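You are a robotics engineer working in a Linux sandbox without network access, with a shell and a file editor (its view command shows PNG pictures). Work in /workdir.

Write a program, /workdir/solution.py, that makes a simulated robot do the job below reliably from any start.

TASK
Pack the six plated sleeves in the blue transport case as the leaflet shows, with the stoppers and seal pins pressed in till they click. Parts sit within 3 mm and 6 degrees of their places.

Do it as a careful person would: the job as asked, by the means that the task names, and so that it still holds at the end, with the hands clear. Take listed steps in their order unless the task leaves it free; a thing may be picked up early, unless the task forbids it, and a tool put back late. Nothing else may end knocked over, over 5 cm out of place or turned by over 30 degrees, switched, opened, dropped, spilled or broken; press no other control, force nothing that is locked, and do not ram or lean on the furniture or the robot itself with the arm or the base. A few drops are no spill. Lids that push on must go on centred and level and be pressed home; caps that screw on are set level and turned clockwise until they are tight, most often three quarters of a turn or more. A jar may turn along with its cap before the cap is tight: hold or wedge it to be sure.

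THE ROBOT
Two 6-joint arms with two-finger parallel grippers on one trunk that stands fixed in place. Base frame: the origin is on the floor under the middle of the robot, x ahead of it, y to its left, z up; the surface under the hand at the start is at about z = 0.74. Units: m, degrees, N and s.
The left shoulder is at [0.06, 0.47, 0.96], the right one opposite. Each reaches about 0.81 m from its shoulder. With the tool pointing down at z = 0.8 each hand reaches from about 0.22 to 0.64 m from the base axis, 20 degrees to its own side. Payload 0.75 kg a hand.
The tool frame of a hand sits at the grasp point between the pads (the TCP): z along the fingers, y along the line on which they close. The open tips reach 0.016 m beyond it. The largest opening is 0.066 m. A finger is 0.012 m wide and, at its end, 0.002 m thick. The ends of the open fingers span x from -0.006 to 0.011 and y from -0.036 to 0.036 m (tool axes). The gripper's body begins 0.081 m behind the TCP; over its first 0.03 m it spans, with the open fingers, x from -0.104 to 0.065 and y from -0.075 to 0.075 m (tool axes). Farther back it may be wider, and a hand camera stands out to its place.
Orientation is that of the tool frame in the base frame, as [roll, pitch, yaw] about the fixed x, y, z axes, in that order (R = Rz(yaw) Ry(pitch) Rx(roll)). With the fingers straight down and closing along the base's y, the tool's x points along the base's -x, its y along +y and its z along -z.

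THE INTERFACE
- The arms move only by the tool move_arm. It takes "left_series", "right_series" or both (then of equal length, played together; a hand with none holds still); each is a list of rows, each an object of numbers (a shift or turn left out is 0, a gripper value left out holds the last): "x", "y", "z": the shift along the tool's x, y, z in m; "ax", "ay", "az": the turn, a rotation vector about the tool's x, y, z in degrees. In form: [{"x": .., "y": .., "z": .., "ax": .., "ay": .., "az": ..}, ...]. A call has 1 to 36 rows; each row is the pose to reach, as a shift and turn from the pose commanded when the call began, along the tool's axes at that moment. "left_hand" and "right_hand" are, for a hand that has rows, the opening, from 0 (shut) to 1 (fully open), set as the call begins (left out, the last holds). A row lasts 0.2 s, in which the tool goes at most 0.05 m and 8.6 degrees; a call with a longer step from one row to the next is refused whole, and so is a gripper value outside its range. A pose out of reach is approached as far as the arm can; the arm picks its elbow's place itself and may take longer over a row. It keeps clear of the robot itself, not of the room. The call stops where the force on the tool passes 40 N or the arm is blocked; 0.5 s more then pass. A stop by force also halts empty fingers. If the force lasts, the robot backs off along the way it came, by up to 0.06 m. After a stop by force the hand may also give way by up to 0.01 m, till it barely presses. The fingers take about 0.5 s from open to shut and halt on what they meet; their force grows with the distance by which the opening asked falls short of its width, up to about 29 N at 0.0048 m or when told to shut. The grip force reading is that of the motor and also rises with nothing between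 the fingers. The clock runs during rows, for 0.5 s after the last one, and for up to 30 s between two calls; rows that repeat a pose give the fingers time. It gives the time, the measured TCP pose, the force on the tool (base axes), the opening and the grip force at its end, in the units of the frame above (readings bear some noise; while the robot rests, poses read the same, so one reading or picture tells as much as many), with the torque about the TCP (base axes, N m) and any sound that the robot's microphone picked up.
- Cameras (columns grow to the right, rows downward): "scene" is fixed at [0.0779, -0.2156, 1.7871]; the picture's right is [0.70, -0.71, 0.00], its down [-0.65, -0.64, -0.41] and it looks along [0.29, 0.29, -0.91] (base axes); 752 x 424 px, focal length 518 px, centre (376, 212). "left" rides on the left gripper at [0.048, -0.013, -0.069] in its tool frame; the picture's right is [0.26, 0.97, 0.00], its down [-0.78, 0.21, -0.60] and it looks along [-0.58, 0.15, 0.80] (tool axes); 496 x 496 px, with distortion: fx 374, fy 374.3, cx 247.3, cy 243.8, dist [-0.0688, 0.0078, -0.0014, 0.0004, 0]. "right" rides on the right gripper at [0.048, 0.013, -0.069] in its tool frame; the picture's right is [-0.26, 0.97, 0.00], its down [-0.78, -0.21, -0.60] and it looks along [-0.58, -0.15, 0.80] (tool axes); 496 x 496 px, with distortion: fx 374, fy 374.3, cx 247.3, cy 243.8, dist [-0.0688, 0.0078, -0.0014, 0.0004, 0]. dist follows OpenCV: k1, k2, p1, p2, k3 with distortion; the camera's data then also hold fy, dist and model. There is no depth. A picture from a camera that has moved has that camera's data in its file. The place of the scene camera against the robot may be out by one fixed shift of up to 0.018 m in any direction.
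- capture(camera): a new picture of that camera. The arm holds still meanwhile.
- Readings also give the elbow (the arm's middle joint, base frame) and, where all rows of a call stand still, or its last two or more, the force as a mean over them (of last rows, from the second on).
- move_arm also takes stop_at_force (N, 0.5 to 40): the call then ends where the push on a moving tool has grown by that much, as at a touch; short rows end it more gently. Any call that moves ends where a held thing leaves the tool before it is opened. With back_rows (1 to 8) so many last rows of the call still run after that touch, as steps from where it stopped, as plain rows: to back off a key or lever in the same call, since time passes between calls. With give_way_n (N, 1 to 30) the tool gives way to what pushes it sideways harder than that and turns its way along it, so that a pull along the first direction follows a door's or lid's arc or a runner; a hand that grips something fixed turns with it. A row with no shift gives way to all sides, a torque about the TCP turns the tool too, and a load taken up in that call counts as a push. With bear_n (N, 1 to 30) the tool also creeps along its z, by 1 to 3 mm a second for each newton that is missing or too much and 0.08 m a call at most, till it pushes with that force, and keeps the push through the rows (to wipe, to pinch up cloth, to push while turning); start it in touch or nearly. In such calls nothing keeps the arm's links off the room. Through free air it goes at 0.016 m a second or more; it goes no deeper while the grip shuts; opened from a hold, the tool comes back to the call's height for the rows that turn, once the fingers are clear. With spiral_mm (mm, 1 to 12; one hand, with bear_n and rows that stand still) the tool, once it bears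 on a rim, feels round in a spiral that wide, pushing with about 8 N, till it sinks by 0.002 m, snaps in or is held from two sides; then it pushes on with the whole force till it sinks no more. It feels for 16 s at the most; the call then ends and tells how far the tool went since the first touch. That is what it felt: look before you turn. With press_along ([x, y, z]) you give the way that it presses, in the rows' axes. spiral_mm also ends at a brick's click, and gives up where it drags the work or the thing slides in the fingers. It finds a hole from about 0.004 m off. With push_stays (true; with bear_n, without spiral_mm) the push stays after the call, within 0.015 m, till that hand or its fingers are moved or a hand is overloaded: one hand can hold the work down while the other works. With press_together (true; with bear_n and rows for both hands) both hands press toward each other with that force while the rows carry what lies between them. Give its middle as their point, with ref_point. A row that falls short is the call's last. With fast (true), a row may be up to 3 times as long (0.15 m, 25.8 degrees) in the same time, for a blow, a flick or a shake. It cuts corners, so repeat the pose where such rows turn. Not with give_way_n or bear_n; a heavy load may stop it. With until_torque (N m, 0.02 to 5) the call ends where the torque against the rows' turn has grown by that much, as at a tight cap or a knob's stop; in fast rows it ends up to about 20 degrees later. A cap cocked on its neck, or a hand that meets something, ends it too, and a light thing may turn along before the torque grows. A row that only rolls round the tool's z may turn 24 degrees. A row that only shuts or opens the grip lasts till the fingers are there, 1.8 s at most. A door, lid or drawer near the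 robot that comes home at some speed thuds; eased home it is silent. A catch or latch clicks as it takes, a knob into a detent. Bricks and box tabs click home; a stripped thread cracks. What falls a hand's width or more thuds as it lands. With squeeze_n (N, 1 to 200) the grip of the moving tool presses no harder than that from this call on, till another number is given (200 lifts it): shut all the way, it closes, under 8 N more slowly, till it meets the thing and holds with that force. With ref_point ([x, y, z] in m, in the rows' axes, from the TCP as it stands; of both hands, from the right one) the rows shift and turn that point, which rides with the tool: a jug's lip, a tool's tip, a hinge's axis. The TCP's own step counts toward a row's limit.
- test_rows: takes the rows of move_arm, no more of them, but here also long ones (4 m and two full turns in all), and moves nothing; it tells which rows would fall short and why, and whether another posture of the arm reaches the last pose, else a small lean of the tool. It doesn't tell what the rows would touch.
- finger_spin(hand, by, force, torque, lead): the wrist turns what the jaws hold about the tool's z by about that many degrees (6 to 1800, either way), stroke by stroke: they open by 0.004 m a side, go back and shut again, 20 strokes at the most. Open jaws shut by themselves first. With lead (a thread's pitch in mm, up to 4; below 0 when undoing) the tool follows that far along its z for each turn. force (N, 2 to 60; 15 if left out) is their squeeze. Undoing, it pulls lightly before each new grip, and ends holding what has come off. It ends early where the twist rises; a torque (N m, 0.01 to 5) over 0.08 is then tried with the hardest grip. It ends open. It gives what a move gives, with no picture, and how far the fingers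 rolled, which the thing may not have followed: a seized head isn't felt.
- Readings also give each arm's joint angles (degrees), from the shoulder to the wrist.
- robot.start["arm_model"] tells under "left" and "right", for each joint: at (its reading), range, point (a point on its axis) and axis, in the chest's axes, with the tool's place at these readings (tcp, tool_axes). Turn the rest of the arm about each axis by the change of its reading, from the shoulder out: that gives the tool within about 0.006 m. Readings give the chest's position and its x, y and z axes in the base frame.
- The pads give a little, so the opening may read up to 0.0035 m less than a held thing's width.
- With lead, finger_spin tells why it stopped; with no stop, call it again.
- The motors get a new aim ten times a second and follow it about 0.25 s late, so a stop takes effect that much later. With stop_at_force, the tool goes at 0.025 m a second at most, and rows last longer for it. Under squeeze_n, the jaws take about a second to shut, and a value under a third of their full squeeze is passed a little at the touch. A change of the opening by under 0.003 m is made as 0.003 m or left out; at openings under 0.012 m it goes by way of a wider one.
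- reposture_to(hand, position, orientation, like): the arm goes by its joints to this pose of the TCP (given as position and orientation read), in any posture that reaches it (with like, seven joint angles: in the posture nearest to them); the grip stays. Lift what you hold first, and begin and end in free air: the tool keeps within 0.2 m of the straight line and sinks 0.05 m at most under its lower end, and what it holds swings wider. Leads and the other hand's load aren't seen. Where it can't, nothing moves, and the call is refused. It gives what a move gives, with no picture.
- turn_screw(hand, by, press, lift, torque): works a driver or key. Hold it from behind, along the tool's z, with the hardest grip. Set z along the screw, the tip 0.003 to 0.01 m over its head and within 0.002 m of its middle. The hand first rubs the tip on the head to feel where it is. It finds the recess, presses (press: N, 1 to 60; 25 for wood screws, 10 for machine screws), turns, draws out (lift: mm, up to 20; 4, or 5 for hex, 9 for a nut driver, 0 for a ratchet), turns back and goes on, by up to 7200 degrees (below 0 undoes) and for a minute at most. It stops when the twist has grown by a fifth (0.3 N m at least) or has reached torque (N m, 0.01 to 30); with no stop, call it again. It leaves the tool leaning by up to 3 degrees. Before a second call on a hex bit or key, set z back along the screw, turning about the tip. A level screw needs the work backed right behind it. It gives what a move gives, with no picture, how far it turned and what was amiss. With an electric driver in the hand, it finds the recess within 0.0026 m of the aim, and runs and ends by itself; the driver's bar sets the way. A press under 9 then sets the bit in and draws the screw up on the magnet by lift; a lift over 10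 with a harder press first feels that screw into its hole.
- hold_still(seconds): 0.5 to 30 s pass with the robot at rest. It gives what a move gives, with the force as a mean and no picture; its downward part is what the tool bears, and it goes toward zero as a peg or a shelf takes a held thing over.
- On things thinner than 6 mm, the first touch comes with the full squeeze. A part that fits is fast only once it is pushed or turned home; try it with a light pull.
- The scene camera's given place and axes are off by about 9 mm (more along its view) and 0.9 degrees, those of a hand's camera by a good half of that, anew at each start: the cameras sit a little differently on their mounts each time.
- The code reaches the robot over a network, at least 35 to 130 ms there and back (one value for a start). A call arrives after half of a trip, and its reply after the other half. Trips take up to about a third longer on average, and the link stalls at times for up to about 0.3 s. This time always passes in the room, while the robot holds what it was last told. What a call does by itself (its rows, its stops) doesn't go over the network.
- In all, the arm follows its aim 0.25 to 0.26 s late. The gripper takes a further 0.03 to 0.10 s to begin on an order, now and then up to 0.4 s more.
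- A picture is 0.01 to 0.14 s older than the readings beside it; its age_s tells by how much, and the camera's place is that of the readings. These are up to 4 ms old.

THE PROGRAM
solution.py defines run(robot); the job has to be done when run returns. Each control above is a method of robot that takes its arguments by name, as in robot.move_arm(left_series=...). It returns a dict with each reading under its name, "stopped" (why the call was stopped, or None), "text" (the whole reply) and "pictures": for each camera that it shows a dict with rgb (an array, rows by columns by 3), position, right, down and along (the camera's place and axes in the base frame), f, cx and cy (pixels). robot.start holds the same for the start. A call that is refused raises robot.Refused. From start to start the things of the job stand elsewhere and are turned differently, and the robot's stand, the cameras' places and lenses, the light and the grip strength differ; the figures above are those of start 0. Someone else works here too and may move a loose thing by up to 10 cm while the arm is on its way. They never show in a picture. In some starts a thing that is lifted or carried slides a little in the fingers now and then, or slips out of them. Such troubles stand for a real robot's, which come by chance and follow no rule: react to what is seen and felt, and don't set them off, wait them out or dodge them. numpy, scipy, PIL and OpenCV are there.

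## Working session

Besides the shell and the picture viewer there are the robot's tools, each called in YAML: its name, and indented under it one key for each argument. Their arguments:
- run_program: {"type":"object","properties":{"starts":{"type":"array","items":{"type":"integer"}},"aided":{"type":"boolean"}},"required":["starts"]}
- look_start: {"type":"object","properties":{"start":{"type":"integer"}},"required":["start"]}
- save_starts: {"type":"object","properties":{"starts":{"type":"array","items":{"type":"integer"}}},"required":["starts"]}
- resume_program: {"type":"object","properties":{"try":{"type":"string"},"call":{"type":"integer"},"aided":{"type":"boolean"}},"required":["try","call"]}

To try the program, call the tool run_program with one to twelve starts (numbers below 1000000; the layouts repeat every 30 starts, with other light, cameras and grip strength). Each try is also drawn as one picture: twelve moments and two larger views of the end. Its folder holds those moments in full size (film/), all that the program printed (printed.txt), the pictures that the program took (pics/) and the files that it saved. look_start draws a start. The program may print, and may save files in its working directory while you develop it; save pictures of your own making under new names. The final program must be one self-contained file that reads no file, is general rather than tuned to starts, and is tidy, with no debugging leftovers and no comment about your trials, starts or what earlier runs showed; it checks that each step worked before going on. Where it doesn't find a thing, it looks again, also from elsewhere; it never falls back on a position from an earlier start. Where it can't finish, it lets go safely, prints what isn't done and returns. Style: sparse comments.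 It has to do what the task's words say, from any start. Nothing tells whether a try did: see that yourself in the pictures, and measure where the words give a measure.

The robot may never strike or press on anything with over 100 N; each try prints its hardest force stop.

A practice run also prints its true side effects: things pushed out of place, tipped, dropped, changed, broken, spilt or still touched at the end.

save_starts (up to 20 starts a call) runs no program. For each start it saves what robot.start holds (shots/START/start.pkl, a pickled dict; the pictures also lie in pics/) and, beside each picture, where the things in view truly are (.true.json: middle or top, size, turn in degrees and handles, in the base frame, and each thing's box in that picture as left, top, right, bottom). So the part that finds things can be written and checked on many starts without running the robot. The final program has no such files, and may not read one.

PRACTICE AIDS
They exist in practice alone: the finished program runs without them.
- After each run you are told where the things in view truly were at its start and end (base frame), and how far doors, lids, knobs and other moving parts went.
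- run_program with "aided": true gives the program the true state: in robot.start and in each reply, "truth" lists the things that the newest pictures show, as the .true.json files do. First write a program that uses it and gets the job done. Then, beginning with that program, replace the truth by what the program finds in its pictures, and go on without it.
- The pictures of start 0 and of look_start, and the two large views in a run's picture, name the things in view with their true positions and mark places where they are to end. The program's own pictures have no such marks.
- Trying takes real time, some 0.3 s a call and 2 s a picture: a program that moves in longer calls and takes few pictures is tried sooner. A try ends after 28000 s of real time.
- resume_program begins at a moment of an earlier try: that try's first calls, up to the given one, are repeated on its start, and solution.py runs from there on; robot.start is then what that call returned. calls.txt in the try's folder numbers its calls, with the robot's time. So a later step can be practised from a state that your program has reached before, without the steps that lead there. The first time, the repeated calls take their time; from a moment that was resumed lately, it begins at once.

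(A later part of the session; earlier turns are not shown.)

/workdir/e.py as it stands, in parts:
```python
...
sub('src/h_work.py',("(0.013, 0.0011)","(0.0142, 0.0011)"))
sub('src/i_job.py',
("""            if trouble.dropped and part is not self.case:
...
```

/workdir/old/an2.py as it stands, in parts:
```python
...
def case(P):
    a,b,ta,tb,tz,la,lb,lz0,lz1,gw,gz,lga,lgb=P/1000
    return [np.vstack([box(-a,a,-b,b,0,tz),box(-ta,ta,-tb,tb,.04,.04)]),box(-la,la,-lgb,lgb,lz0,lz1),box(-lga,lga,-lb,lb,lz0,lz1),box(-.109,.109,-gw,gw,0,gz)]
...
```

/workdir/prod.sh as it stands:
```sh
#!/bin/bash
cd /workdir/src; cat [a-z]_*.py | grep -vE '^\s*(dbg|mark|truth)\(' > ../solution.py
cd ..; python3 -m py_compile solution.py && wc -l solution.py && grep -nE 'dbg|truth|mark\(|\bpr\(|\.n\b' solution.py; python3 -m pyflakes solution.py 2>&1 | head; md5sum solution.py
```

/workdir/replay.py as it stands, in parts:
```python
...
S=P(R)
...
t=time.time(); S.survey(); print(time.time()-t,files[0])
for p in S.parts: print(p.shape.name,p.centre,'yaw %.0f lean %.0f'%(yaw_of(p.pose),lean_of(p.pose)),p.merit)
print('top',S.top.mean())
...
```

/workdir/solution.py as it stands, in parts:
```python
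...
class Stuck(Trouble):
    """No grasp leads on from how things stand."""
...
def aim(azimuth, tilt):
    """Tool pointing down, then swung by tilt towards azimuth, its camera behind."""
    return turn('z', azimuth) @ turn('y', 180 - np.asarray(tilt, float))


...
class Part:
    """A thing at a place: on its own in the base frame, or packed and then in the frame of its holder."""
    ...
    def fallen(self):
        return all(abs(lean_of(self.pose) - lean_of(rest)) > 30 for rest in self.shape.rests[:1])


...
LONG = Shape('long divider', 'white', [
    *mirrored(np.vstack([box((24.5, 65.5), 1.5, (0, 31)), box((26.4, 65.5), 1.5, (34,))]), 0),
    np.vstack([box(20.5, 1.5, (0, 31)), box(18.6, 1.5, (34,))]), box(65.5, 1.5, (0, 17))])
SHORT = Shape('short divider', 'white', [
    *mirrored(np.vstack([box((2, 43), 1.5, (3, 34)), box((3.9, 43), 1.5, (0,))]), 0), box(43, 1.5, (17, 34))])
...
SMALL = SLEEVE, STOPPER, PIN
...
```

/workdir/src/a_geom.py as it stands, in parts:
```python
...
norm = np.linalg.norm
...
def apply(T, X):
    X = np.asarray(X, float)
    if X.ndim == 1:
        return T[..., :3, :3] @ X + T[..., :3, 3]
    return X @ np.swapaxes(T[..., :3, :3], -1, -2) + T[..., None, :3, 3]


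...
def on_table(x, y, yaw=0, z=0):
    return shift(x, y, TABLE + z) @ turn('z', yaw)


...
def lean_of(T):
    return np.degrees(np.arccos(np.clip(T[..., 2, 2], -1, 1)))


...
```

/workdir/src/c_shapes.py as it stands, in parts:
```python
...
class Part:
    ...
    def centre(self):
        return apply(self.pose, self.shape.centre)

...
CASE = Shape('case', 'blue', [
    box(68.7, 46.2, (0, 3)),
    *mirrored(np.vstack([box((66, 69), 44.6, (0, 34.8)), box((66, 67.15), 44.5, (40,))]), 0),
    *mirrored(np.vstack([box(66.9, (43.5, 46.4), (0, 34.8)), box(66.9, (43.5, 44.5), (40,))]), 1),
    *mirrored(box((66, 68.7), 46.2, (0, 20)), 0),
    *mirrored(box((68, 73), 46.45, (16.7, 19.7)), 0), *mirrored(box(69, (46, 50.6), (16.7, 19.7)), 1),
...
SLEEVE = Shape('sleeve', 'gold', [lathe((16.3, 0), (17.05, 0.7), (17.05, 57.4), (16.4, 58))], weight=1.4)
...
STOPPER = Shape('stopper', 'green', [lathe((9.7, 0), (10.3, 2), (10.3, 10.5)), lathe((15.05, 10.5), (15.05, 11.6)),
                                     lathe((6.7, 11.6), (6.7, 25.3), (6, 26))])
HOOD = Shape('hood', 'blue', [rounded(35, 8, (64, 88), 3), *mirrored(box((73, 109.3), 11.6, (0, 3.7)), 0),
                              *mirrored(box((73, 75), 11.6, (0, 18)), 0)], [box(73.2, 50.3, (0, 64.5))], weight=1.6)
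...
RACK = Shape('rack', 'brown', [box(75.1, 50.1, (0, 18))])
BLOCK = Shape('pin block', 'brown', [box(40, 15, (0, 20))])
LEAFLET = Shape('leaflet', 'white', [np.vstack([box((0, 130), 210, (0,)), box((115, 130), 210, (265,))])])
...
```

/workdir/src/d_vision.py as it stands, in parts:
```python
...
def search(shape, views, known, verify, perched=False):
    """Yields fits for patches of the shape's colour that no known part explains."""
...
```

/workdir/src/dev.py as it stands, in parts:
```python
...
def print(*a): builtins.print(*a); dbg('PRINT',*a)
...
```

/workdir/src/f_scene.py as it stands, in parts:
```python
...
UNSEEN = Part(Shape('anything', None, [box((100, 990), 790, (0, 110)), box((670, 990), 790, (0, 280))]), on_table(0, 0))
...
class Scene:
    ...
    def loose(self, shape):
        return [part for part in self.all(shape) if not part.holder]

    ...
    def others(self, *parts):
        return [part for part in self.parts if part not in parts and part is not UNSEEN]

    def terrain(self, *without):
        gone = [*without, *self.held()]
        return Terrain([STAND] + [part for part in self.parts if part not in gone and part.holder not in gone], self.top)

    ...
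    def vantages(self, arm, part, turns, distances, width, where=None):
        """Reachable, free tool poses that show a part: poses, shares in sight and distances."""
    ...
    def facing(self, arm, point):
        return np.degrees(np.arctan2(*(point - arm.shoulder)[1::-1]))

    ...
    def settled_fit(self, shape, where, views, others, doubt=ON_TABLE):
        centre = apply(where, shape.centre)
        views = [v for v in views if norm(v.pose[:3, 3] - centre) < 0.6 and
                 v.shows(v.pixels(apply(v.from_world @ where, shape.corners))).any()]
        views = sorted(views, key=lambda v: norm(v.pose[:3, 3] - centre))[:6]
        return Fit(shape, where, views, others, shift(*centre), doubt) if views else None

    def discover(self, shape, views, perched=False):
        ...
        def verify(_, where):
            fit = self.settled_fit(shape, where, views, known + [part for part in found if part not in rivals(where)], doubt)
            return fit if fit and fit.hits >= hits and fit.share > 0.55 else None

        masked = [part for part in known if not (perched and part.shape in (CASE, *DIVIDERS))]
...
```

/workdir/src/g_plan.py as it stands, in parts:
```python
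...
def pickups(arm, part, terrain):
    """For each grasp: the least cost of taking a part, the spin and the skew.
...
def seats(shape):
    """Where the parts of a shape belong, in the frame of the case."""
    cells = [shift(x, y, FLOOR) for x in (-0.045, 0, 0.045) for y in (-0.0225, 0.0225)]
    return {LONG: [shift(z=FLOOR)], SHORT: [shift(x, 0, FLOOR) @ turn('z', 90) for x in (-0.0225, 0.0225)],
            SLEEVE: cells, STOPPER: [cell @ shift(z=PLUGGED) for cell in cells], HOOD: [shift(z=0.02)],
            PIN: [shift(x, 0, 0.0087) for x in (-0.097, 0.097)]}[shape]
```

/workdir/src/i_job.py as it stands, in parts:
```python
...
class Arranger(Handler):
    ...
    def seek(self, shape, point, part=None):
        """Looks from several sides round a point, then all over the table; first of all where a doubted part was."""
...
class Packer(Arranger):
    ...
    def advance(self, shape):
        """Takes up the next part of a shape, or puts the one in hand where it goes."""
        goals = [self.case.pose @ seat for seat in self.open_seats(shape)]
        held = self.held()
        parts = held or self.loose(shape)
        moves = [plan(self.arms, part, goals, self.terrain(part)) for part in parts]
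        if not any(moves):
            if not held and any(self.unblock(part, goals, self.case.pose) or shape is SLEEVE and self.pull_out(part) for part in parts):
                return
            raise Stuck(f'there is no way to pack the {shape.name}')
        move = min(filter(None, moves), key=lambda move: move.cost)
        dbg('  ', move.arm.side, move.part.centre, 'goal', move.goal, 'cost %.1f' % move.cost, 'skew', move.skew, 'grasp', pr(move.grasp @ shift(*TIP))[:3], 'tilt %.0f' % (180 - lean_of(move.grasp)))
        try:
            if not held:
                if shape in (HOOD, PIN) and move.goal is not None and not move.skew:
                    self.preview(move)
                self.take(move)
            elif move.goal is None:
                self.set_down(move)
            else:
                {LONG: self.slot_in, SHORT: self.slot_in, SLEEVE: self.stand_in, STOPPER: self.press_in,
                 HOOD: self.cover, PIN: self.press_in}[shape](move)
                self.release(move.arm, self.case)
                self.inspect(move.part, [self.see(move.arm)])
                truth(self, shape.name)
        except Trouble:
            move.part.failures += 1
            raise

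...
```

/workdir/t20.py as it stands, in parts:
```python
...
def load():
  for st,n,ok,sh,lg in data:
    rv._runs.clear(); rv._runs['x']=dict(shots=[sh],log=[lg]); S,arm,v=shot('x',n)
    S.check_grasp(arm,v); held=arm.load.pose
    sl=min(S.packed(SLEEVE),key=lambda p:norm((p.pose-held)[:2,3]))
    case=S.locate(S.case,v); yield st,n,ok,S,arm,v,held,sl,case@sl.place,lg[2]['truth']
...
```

```bash
cd /workdir; python3 - <<'E'
import json
T=json.load(open('shots/148/pics/000_scene.true.json'))
T=T['things'] if isinstance(T,dict) else T
for t in T:
    if 'stopper' in t['name']: print(t['name'],t['centre'])
import cv2,numpy as np
a=cv2.imread('runs/052_start148/film/01_46s.png'); b=cv2.imread('runs/052_start148/film/11_1866s.png'); print(a.shape)
h,w=a.shape[:2]
c=lambda i:cv2.resize(i[int(.15*h):int(.6*h),int(.3*w):int(.7*w)],None,fx=900/(.4*w),fy=900/(.4*w))
cv2.imwrite('v/a.png',np.hstack([c(a),c(b)]))
E
sed -n 75,331p src/d_vision.py
```

```text
green stopper [0.64, -0.36, 0.753]
green stopper [0.378, -0.296, 0.753]
green stopper [0.309, -0.595, 0.753]
green stopper [0.271, -0.282, 0.753]
green stopper [0.33, -0.445, 0.753]
(400, 640, 3)
            cv2.fillConvexPoly(mask, cv2.convexHull(np.round(uv * 16).astype(np.int32)), 1, shift=4)
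        return mask

    def score(self, colour, rgb):
        """From -1 to 1: how surely these pixels have that colour."""
        wood = np.median(self.arm.woods, 0)
        u, v = chroma(rgb)
        return np.clip(COLOURS[colour](u - wood[0], v - wood[1], rgb[..., 1] / wood[2]), -1, 1)

    def contour(self, shape, T, step=4):
        """Points of the shape on its outline, and the outline's normals in the picture."""
        hulls, points, normals, owners = [], [], [], []
        for solid in shape.solids:
            C = apply(T, solid)
            if C[:, 2].min() < 0.008:
                continue
            uv = self.pixels(C)
            i = cv2.convexHull(uv.astype(np.float32), returnPoints=False)[:, 0]
            j = np.roll(i, -1)
            length = norm(uv[j] - uv[i], axis=1) + 1e-9
            n = (uv[j] - uv[i])[:, ::-1] * [1, -1] / length[:, None]
            n *= np.sign((n * (uv[i] - uv[i].mean(0))).sum())
            run = np.r_[0, np.cumsum(length)]
            t = np.arange(step / 2, run[-1], step)
            e = np.searchsorted(run, t) - 1
            a = (t - run[e]) / length[e]
            a = a * C[i[e], 2] / (a * C[i[e], 2] + (1 - a) * C[j[e], 2])
            points.append(solid[i[e]] + (solid[j[e]] - solid[i[e]]) * a[:, None])
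            normals.append(n[e])
            owners.append(np.full(len(e), len(hulls)))
            hulls.append((n, (n * uv[i]).sum(1)))
        if not hulls:
            return np.zeros((0, 3)), np.zeros((0, 2))
        X, N, owner = map(np.concatenate, (points, normals, owners))
        uv = self.pixels(apply(T, X))
        keep = self.shows(uv)
        X, N, owner, outside = X[keep], N[keep], owner[keep], (uv + 2 * N)[keep]
        keep = np.ones(len(X), bool)
        for k, (n, d) in enumerate(hulls):
            keep &= (owner == k) | ((outside @ n.T - d).max(1) > 0)
        return X[keep], N[keep]

    def shows(self, uv):
        i = np.clip(np.round(uv), 0, np.array(self.free.shape[::-1]) - 1).astype(int)
        return self.free[i[..., 1], i[..., 0]] * (i > 0).all(-1) > 0

    def covered(self, part):
        solids = [s for s in part.shape.solids + part.shape.plain if apply(self.from_world @ part.pose, s)[:, 2].max() > 0.02]
        return cv2.dilate(self.paint(solids, self.from_world @ part.pose, 2), np.ones((5, 5))) > 0

    def guess(self, shape, rest, uv, area, signed):
        """Slides a resting pose over a patch: how well it matches, and where."""
        middle = apply(rest, shape.solids[0].mean(0))
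        at = self.ground(uv, TABLE + middle[2])
        if not in_area(at):
            return None
        for _ in range(2):
            mask = self.paint(shape.solids, self.from_world @ shift(*(at - middle)) @ rest, 2)
            if not 0.15 < area / max(mask.sum(), 1) < 5:
                return None
            template = 2.0 * mask - cv2.dilate(mask, np.ones((7, 7)))
            x, y, w, h = cv2.boundingRect((template != 0).astype(np.uint8))
            r = int(0.45 * max(w, h))
            window = np.pad(signed, r)[y:y + h + 2 * r, x:x + w + 2 * r]
            match = cv2.matchTemplate(window, template[y:y + h, x:x + w].astype(np.float32), cv2.TM_CCORR)
            uv = uv + 2 * (np.array(np.unravel_index(match.argmax(), match.shape))[::-1] - r)
            at = self.ground(uv, TABLE + middle[2])
        return (match.max(), shift(*(at - middle)) @ rest) if in_area(at) else None

    def edges(self, shape, where, others, reach):
        """Outline points with a colour edge nearby: points, normals, edge places and the number sought."""
        T = self.from_world @ where
        X, N = self.contour(shape, T)
        eye, P = self.pose[:3, 3], apply(where, X)
        keep = ~hidden(apply(inv(where), eye), X, shape.planes[len(shape.solids):], 0.0012)
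        lone = keep.copy()
        for other in others:
            in_line = blocks(other, eye, eye + (P - eye) * 3, 0.0012)
            if in_line.any():
                keep &= ~(in_line if other.shape.colour == shape.colour else blocks(other, eye, P, 0.0012))
                lone &= ~in_line | (other.shape.colour == 'blue')
        X, N, lone = X[keep], N[keep], lone[keep]
        if len(X) < 4:
            return X[:0], N[:0], np.zeros(0), 0
        uv, t = self.pixels(apply(T, X)), np.arange(-reach - 4, reach + 5)
        at = uv[:, None] + N[:, None] * t[:, None]
        rgb = sum(sample(self.image, at + k * N[:, None, ::-1] * [1, -1]) for k in (-1.2, 0, 1.2)) / 3
        windows = np.lib.stride_tricks.sliding_window_view
        free = windows(sample(self.free, at) > 0.99, 8, 1).all(2)
        score = self.score(shape.colour, rgb)
        if shape.colour == 'gold':
            # Glare burns the plating out to white.
            score = np.maximum(score, np.minimum((rgb[..., 1] - GLARE) / 12, 1))
        steps = windows(score, 8, 1) @ np.repeat([1., -1.], 4) * free
        if shape.colour in ('gold', 'white', 'red'):
            against_case = windows(self.score('blue', rgb), 8, 1) @ np.repeat([-1., 1.], 4) * free
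            steps = np.maximum(steps, against_case * lone[:, None])
        k, row = np.argmax(steps - 0.06 * abs(t[3:-4] + 0.5), 1), np.arange(len(X))
        good = steps[row, k] > 4.2
        run = rgb[row[:, None], k[:, None] + np.arange(8)]
        inner, outer = run[:, :2].mean(1), run[:, -2:].mean(1)
        d = inner - outer - 0.7 * (inner - outer).mean(1, keepdims=True)
        share = ((run - outer[:, None]) * d[:, None]).sum(2) / (((inner - outer) * d).sum(1)[:, None] + 1e-6)
        edge = (N * uv).sum(1) + t[k] + np.clip(share, -0.3, 1.3).sum(1) - 0.5
        return X[good], N[good], edge[good], int((good | free[:, reach]).sum())


def in_area(point):
    return 0.2 < point[0] < 0.85 and abs(point[1]) < 0.68


def hidden(eye, ends, solids, margin):
    """Which lines of sight pass through any of the solids, given by their planes."""
    out = np.zeros(len(ends), bool)
    for planes in solids:
        a = planes[:, :3] @ eye + planes[:, 3] - margin
        b = ends @ planes[:, :3].T + planes[:, 3] - margin
        t = a / np.where(a == b, 1e-12, a - b)
        enter = np.where(a > 0, np.where(b < 0, t, 2), 0).max(1)
        out |= enter < np.where((b > 0) & (a <= 0), t, 1).min(1)
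    return out


def blocks(part, eye, ends, margin):
    rays, towards = ends - eye, part.centre - eye
    t = np.clip(rays @ towards / (rays * rays).sum(1), 0, 1)
    near = norm(rays * t[:, None] - towards, axis=1) < part.shape.radius + margin
    if near.any():
        back = inv(part.pose)
        near[near] = hidden(apply(back, eye), apply(back, ends[near]), part.shape.planes, margin)
    return near


class Fit:
    """Pose of a shape whose outline matches the views; doubt is the prior's covariance in the given frame."""

    def __init__(self, shape, where, views, others, frame, doubt, reaches=(16, 8, 4, 3), view_doubt=spread(0.3, 0.1)):
        x, local, prior = np.zeros(6), inv(frame) @ where, np.linalg.inv(doubt)
        for reach in reaches:
            found = [view.edges(shape, frame @ twist(x) @ local, others, reach) for view in views]
            sigma = max(reach / 4, 0.6)
            for _ in range(4):
                H, g, misses, moved = prior.copy(), prior @ x, [], twist(x) @ local
                for view, (X, N, edge, _) in zip(views, found):
                    T, P = view.from_world @ frame, apply(moved, X)
                    C = apply(T, P)
                    miss, pull = (N * view.pixels(C)).sum(1) - edge, N * view.focal
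                    slope = np.c_[pull, -(pull * C[:, :2]).sum(1) / C[:, 2]] / C[:, 2:] @ T[:3, :3]
                    J = np.c_[slope, np.cross(P, slope)]
                    weighted = J.T * 0.2 / (sigma ** 2 + miss ** 2)
                    soften = np.linalg.inv(np.eye(6) + weighted @ J @ view_doubt)
                    H, g = H + soften @ weighted @ J, g + soften @ weighted @ miss
                    misses.append(miss)
                x = untwist(twist(-np.linalg.solve(H, g)) @ twist(x))
        self.pose, self.doubt = frame @ twist(x) @ local, np.linalg.inv(H)
        self.information = H - prior
        self.sought = sum(f[3] for f in found)
        self.hits = int((abs(np.concatenate(misses)) < 1.3).sum())
        self.share, self.merit = self.hits / max(self.sought, 1), self.hits - 0.5 * self.sought
        self.absent = self.sought > (45 if shape in (CASE, CLOSED) else 24) and self.share < 0.35


def search(shape, views, known, verify, perched=False):
    """Yields fits for patches of the shape's colour that no known part explains."""
    for view in views:
        signed = (view.score(shape.colour, view.image) * view.free)[::2, ::2].astype(np.float32)
        for part in known:
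            signed[view.covered(part)] = 0
        patches = cv2.morphologyEx((signed > 0.3).astype(np.uint8), cv2.MORPH_OPEN, np.ones((2, 2)))
        _, labels, stats, middles = cv2.connectedComponentsWithStats(patches)
        for k in 1 + np.argsort(-stats[1:, 4])[:12]:
            if stats[k, 4] < 12 or signed[labels == k].mean() < 0.3:
                continue
            guesses = []
            for rests in [shape.perches[k::4] for k in range(4)] if perched else (shape.rests, shape.falls):
                tried = [view.guess(shape, rest, 2 * middles[k], stats[k, 4], signed) for rest in rests]
                guesses += sorted(filter(None, tried), key=lambda guess: -guess[0])[:4]
            fits = [verify(view, where) for score, where in guesses if score > 0.8 * max(guess[0] for guess in guesses)]
            if any(fits):
                best = max((fit for fit in fits if fit), key=lambda fit: fit.merit)
                signed[view.covered(Part(shape, best.pose))] = 0
                yield best


def wrong_way_up(sleeve, views, others):
    """Whether the cross holes and the groove, which lie by the castellated end, show in the sleeve's lower half."""
    angle, z = grid(np.arange(0, 360, 5), np.arange(4, 54.5, 0.5) * MM)
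    outward = apply(turn('z', angle), [1, 0, 0])
    points, marks = apply(sleeve.pose, outward * 0.017 + np.outer(z, [0, 0, 1])), np.zeros(101)
    for view in views:
        rays, uv = view.pose[:3, 3] - points, view.pixels(apply(view.from_world, points))
        seen = view.shows(uv) & ((outward @ sleeve.pose[:3, :3].T * rays).sum(1) > 0.45 * norm(rays, axis=1))
        for other in others:
            seen &= ~blocks(other, view.pose[:3, 3], points, 0.002)
        lines = np.log(sample(view.image[..., 1], uv.reshape(72, -1, 2)).clip(4))[seen.reshape(72, -1).all(1)]
        marks += np.clip(np.median(lines, 1, keepdims=True) - lines - 0.15, 0, 0.6).sum(0) if len(lines) else 0
    dbg('   ends', marks[4:40].sum(), marks[-40:-4].sum())
    return marks[4:40].sum() > marks[-40:-4].sum()


GROUND = np.stack(np.meshgrid(np.arange(0.1, 0.898, 0.004), np.arange(-0.7, 0.698, 0.004), [TABLE], indexing='ij'), -1)[:, :, 0]


def from_above(views, colour, excused=()):
    """Mean score of a colour over the plane of the table; what the excused parts cover counts faintly in its favour."""
    total, count = 0, 0.01
    for view in views:
        uv = np.clip(view.pixels(apply(view.from_world, GROUND)), 0, 999)
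        score, weight = view.score(colour, sample(view.image, uv)), 1.0 * view.shows(uv)
        if excused:
            covered = sample(np.any([view.covered(part) for part in excused], 0).astype(np.float32), uv / 2) > 0
            score[covered], weight[covered] = 1, 0.1 * weight[covered]
        total, count = total + weight * score, count + weight
    return (total / count).astype(np.float32)


# ---------------------------------------------------------------- calibration

CALIBRATION_DOUBT = np.r_[0.8, 0.8, 0.8, 2.5, 2.5, 2.5, [0.0012] * 3, 0.004, 0.009, 0.004, [0.002] * 3, [0.003] * 3, [0.3] * 3]


def calibrate(arms, sightings, place):
    """Fits both arms' errors and the case's place (x, y, yaw) to sightings of it; gives the place and the misses."""
    def misses(z):
        out = [z[:42] / np.tile(CALIBRATION_DOUBT, 2)]
        for arm, x in zip(arms, z[:42].reshape(2, -1)):
            arm.calibrate(x)
            mine = [s[1:] for s in sightings if s[0] is arm]
            if mine:
                q, seen, weight = map(np.array, zip(*mine))
                error = untwist(inv(arm.tool(q) @ arm.mount @ seen) @ on_table(*z[42:]))
                error = (weight @ error[..., None])[..., 0]
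                out.append((error / (1 + (error ** 2).sum(1, keepdims=True) / 25) ** 0.25).ravel())
        return np.concatenate(out)

    scale = np.r_[CALIBRATION_DOUBT, CALIBRATION_DOUBT, 0.01, 0.01, 2]
    start = np.r_[arms[0].calibration, arms[1].calibration, place]
    best = least_squares(lambda z: misses(z * scale), start / scale, method='lm', xtol=1e-5, ftol=1e-5).x * scale
    return best[42:], norm(misses(best)[42:].reshape(-1, 6), axis=1)


def sighting(view, fit):
    soft = fit.information @ np.linalg.inv(np.eye(6) + spread(0.25, 0.12) @ fit.information)
    values, vectors = np.linalg.eigh((soft + soft.T) / 2)
    return view.arm, view.q, view.from_world @ fit.pose, np.sqrt(np.maximum(values, 0))[:, None] * vectors.T


def find_mount(arm, views):
    """Fits the camera's place on the hand to the outline of the fingers, at first from a range of guesses."""
    doubt, guesses, reaches = spread((6, 6, 10), 0.5), shift(*grid(*[(0, -0.012, 0.012)] * 3)), (48, 24, 12, 6, 3)
    for view, width in views + views:
        fingers = Shape('fingers', 'black', [s / MM for s in finger_solids(width)[:4]])
        fit = max((Fit(fingers, view.pose @ inv(guess @ arm.mount), [view], [], view.pose, doubt, reaches, spread(0.15, 0.03))
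                   for guess in guesses), key=lambda fit: fit.hits)
        if fit.hits > 60:
            arm.mount, doubt, guesses, reaches = inv(fit.pose) @ view.pose, fit.doubt, guesses[:1], (12, 6, 3)
    return doubt[0, 0] < MM ** 2
```

View /workdir/v/a.png

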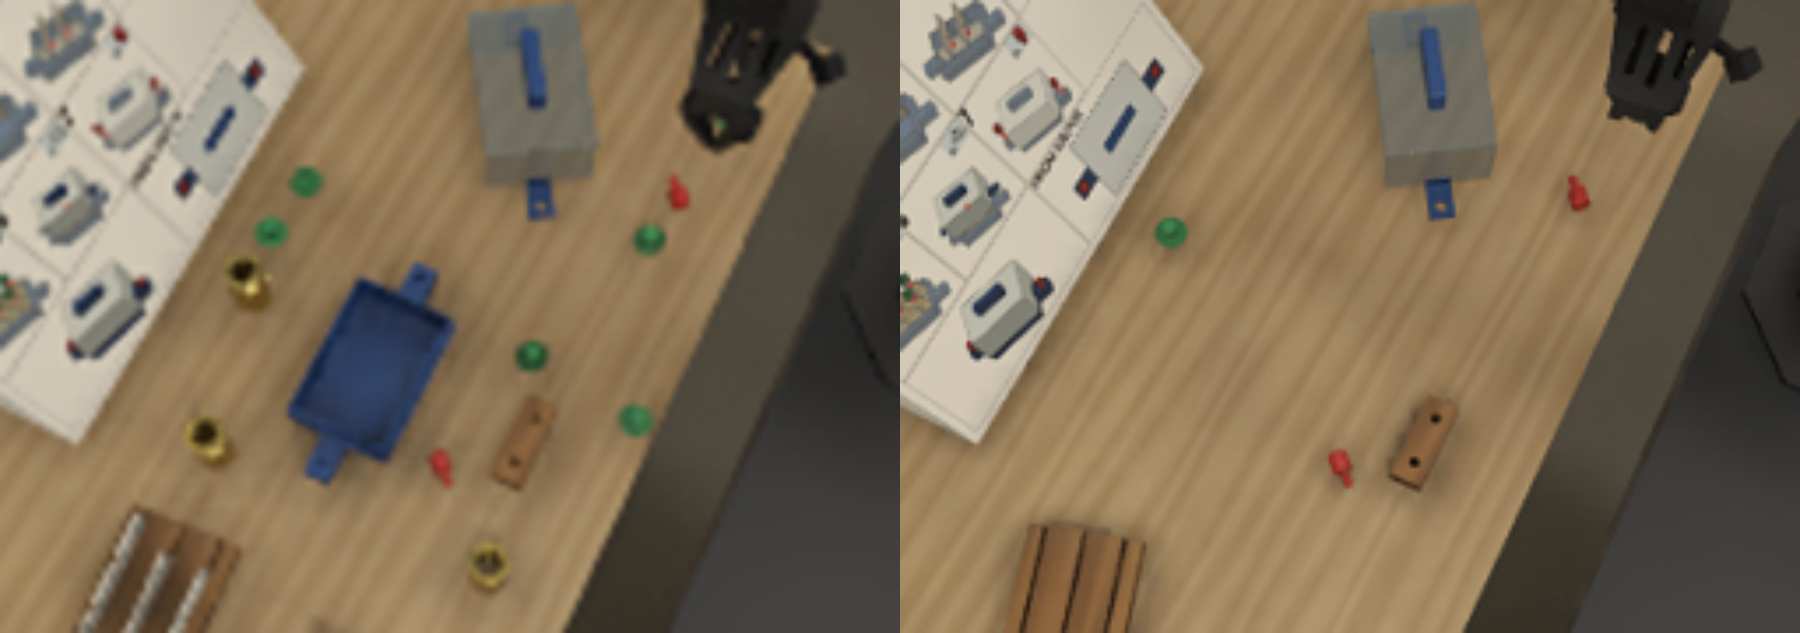

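```bash
cd /workdir; grep -n -A12 "^class Trouble" src/*.py | head -50; grep -n -A8 "^class Lost" src/*.py; cat >> replay.py <<'E'
if len(sys.argv)>3:
    bad=[p for p in S.loose(STOPPER) if p.fallen][0]; others=S.others(bad)
    for where in [on_table(*bad.centre[:2])@STOPPER.rests[0], bad.pose]:
        f=S.settled_fit(STOPPER,where,S.views,others); print(f.hits,f.sought,f.merit,apply(f.pose,STOPPER.centre),lean_of(f.pose))
    known=[p for p in others if p.shape in (CASE,LEAFLET,HOOD,RACK,BLOCK,SLEEVE)]
    def verify(v,where):
        f=S.settled_fit(STOPPER,where,S.views,known)
        if f and norm(apply(where,STOPPER.centre)-bad.centre)<.03: print('  view',S.views.index(v),'lean %.0f'%lean_of(where),apply(where,STOPPER.centre),f.hits,f.sought,f.merit,apply(f.pose,STOPPER.centre))
        return f if f and f.hits>=16 and f.share>.55 else None
    list(search(STOPPER,S.views,known,verify))
    goals=[on_table(.445,.174,-73)@seats(STOPPER)[2]]
    print('pick',[np.isfinite(pickups(a,bad,S.terrain(bad))[0]).sum() for a in S.arms])
E
timeout 200 python3 replay.py 052 148 x | tail -32
```

```text
src/a_geom.py:16:class Trouble(Exception):
src/a_geom.py-17-    """A step could not be done."""
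src/a_geom.py-18-
src/a_geom.py-19-
src/a_geom.py-20-class Stuck(Trouble):
src/a_geom.py-21-    """No grasp leads on from how things stand."""
src/a_geom.py-22-
src/a_geom.py-23-
src/a_geom.py-24-class Missing(Trouble):
src/a_geom.py-25-    """A search of the whole table was in vain."""
src/a_geom.py-26-
src/a_geom.py-27-
src/a_geom.py-28-class Lost(Trouble):
src/a_geom.py:28:class Lost(Trouble):
src/a_geom.py-29-    """A part is not where it was thought to be."""
src/a_geom.py-30-
src/a_geom.py-31-    def __init__(self, part, dropped=False):
src/a_geom.py-32-        super().__init__(f'the {part.shape.name} slipped from the hand' if dropped else f'lost sight of the {part.shape.name}')
src/a_geom.py-33-        self.part, self.dropped = part, dropped
src/a_geom.py-34-
src/a_geom.py-35-
src/a_geom.py-36-# ---------------------------------------------------------------- geometry
stopper [ 0.277 -0.279  0.753] yaw 7 lean 0 46.5
stopper [ 0.336 -0.443  0.753] yaw -0 lean 0 37.5
stopper [ 0.647 -0.358  0.753] yaw -4 lean 0 34.0
stopper [ 0.384 -0.294  0.753] yaw -3 lean 0 32.0
stopper [ 0.315 -0.593  0.753] yaw 1 lean 0 14.0
stopper [ 0.652 -0.297  0.752] yaw -123 lean 121 10.5
seal pin [ 0.41  -0.164  0.749] yaw 126 lean 90 62.5
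seal pin [ 0.333 -0.501  0.749] yaw 34 lean 90 29.0
long divider [0.618 0.055 0.765] yaw -86 lean 0 0
short divider [0.547 0.051 0.765] yaw -86 lean 1 0
short divider [0.582 0.053 0.765] yaw -86 lean 0 0
top 0.6727285714285715
[-0.793 -0.366  0.207  2.549 -1.869  4.26 ]
[-0.964 -0.123 -0.63   3.244 -0.579  2.16 ]
20 20 10.0 [ 0.653 -0.299  0.753] 0.0019303890112137788
22 25 9.5 [ 0.651 -0.297  0.752] 121.39601284057295
  view 3 lean 0 [ 0.662 -0.304  0.753] 20 20 10.0 [ 0.654 -0.299  0.753]
  view 3 lean 121 [ 0.651 -0.29   0.752] 22 25 9.5 [ 0.652 -0.297  0.752]
  view 3 lean 121 [ 0.652 -0.296  0.752] 10 19 0.5 [ 0.65  -0.298  0.752]
  view 3 lean 121 [ 0.656 -0.295  0.752] 14 19 4.5 [ 0.654 -0.298  0.752]
  view 3 lean 121 [ 0.658 -0.298  0.752] 9 18 0.0 [ 0.656 -0.3    0.752]
  view 4 lean 0 [ 0.651 -0.295  0.753] 20 20 10.0 [ 0.653 -0.299  0.753]
  view 4 lean 121 [ 0.646 -0.3    0.752] 9 20 -1.0 [ 0.649 -0.299  0.752]
  view 4 lean 121 [ 0.651 -0.294  0.752] 23 25 10.5 [ 0.652 -0.297  0.752]
  view 4 lean 121 [ 0.645 -0.297  0.752] 11 19 1.5 [ 0.65  -0.299  0.752]
  view 4 lean 121 [ 0.65  -0.295  0.752] 10 19 0.5 [ 0.654 -0.3    0.752]
  view 8 lean 0 [ 0.65  -0.298  0.753] 20 20 10.0 [ 0.653 -0.299  0.753]
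  view 8 lean 62 [ 0.647 -0.297  0.755] 17 20 7.0 [ 0.649 -0.297  0.755]
  view 8 lean 121 [ 0.645 -0.298  0.752] 6 21 -4.5 [ 0.648 -0.297  0.752]
  view 8 lean 121 [ 0.645 -0.3    0.752] 11 20 1.0 [ 0.649 -0.299  0.752]
  view 8 lean 121 [ 0.644 -0.299  0.752] 10 19 0.5 [ 0.65  -0.299  0.752]
pick [np.int64(0), np.int64(0)]
```

```bash
cd /workdir; cp -r src old/src_052; python3 - <<'E'
p='src/f_scene.py'; s=open(p).read()
old="""            return fit if fit and fit.hits >= hits and fit.share > 0.55 else None
"""
new="""            if fit and fit.hits >= hits and fit.share > 0.55:
                # From afar, a small part looks much the same standing or fallen.
                fit.merit -= 3 * Part(shape, where).fallen
                return fit
"""
assert s.count(old)==1; open(p,'w').write(s.replace(old,new))
p='src/i_job.py'; s=open(p).read()
old="""                return
            raise Stuck(f'there is no way to pack the {shape.name}')
"""
new="""                return
            if not held and shape in (*SMALL, HOOD):
                # It may have been misjudged, so it is sought afresh from near by.
                self.parts.remove(parts[0])
                self.seek(shape, parts[0].centre)
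            raise Stuck(f'there is no way to pack the {shape.name}')
"""
assert s.count(old)==1; open(p,'w').write(s.replace(old,new))
E
./prod.sh; diff old/prod_052.py solution.py
python3 - <<'E'
s=open('/workdir/replay.py').read()
s=s[:s.index('if len(sys.argv)>3')]+'''
if len(sys.argv)>3:
    for a in S.arms: a.robot=R
    bad=min(S.loose(STOPPER),key=lambda p:norm(p.centre[:2]-[.652,-.297]))
    bad.pose=on_table(.652,-.297,-123)@STOPPER.falls[12]; print('lean',lean_of(bad.pose))
    S.case.pose=on_table(.445,.174,-73); S.parts=[p for p in S.parts if p.shape not in (LONG,SHORT,SLEEVE,STOPPER) or p is bad]
    for sh in (LONG,SHORT,SLEEVE): S.parts+=[Part(sh,s,S.case) for s in seats(sh)]
    S.parts+=[Part(STOPPER,s,S.case) for s in seats(STOPPER)[:5]]
    near=[S.views[i] for i in (8,11,12)]
    def tour(arm,part,count,d):
        T,sh,_=S.vantages(arm,part,aim(S.facing(arm,part.centre)+np.array([-30,0,30]*2),np.array([15]*3+[30]*3)),d,arm.width); print('vantages',arm.side,len(T),sh.max(initial=0)); return iter(near)
    S.tour=tour
    try: S.advance(STOPPER)
    except Trouble as t: print(type(t),t)
    print([(p.centre,lean_of(p.pose)) for p in S.loose(STOPPER)],UNSEEN in S.parts)
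'''
open('/workdir/replay.py','w').write(s)
E
timeout 200 python3 replay.py 052 148 x | grep -E 'stopper|lean 1|vant|Stuck|array|Error|line'
```

```text
2024 solution.py
python3.13: No module named pyflakes
f1919c6e4fa93af2b5752d2da11d757c  solution.py
1110c1110,1113
<             return fit if fit and fit.hits >= hits and fit.share > 0.55 else None
---
>             if fit and fit.hits >= hits and fit.share > 0.55:
>                 # From afar, a small part looks much the same standing or fallen.
>                 fit.merit -= 3 * Part(shape, where).fallen
>                 return fit
1929a1933,1936
>             if not held and shape in (*SMALL, HOOD):
>                 # It may have been misjudged, so it is sought afresh from near by.
>                 self.parts.remove(parts[0])
>                 self.seek(shape, parts[0].centre)
stopper [ 0.277 -0.279  0.753] yaw 7 lean 0 46.5
stopper [ 0.336 -0.443  0.753] yaw -0 lean 0 37.5
stopper [ 0.647 -0.358  0.753] yaw -4 lean 0 34.0
stopper [ 0.384 -0.294  0.753] yaw -3 lean 0 32.0
stopper [ 0.315 -0.593  0.753] yaw 1 lean 0 14.0
stopper [ 0.654 -0.299  0.753] yaw -2 lean 0 10.0
short divider [0.547 0.051 0.765] yaw -86 lean 1 0
lean 121.4
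Traceback (most recent call last):
  File "/workdir/replay.py", line 41, in <module>
    try: S.advance(STOPPER)
         ~~~~~~~~~^^^^^^^^^
  File "/workdir/solution.py", line 1943, in advance
    self.take(move)
    ~~~~~~~~~^^^^^^
  File "/workdir/solution.py", line 1471, in take
    arm, seen = move.arm, self.reach_for(move)
                          ~~~~~~~~~~~~~~^^^^^^
  File "/workdir/solution.py", line 1433, in reach_for
    self.locate(part, self.look_at(arm, part, move.reach(part.pose), move.opening))
                      ~~~~~~~~~~~~^^^^^^^^^^^^^^^^^^^^^^^^^^^^^^^^^^^^^^^^^^^^^^^^
  File "/workdir/solution.py", line 1420, in look_at
    return self.see(arm)
           ~~~~~~~~^^^^^
  File "/workdir/replay.py", line 17, in see
    f=files.pop(0); assert arm.side in f,f
                           ^^^^^^^^^^^^^
AssertionError: runs/052_start148/pics/155_left.json
```

```bash
cd /workdir; sed -i 's/on_table(.652,-.297,-123)/on_table(.652,-.297,57)/; s/print(.lean.,lean_of(bad.pose))/print("lean",lean_of(bad.pose),yaw_of(bad.pose))/' replay.py; timeout 200 python3 replay.py 052 148 x | grep -E 'lean 1|vant|Stuck|array|Error|line'; cp solution.py old/prod_053.py
```

```text
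short divider [0.547 0.051 0.765] yaw -86 lean 1 0
lean 121.4 -123.00000000000001
vantages right 40 0.7192982456140351
<class 'solution.Stuck'> there is no way to pack the stopper
[(array([ 0.647, -0.358,  0.753]), np.float64(0.006871647251633394))] False
```

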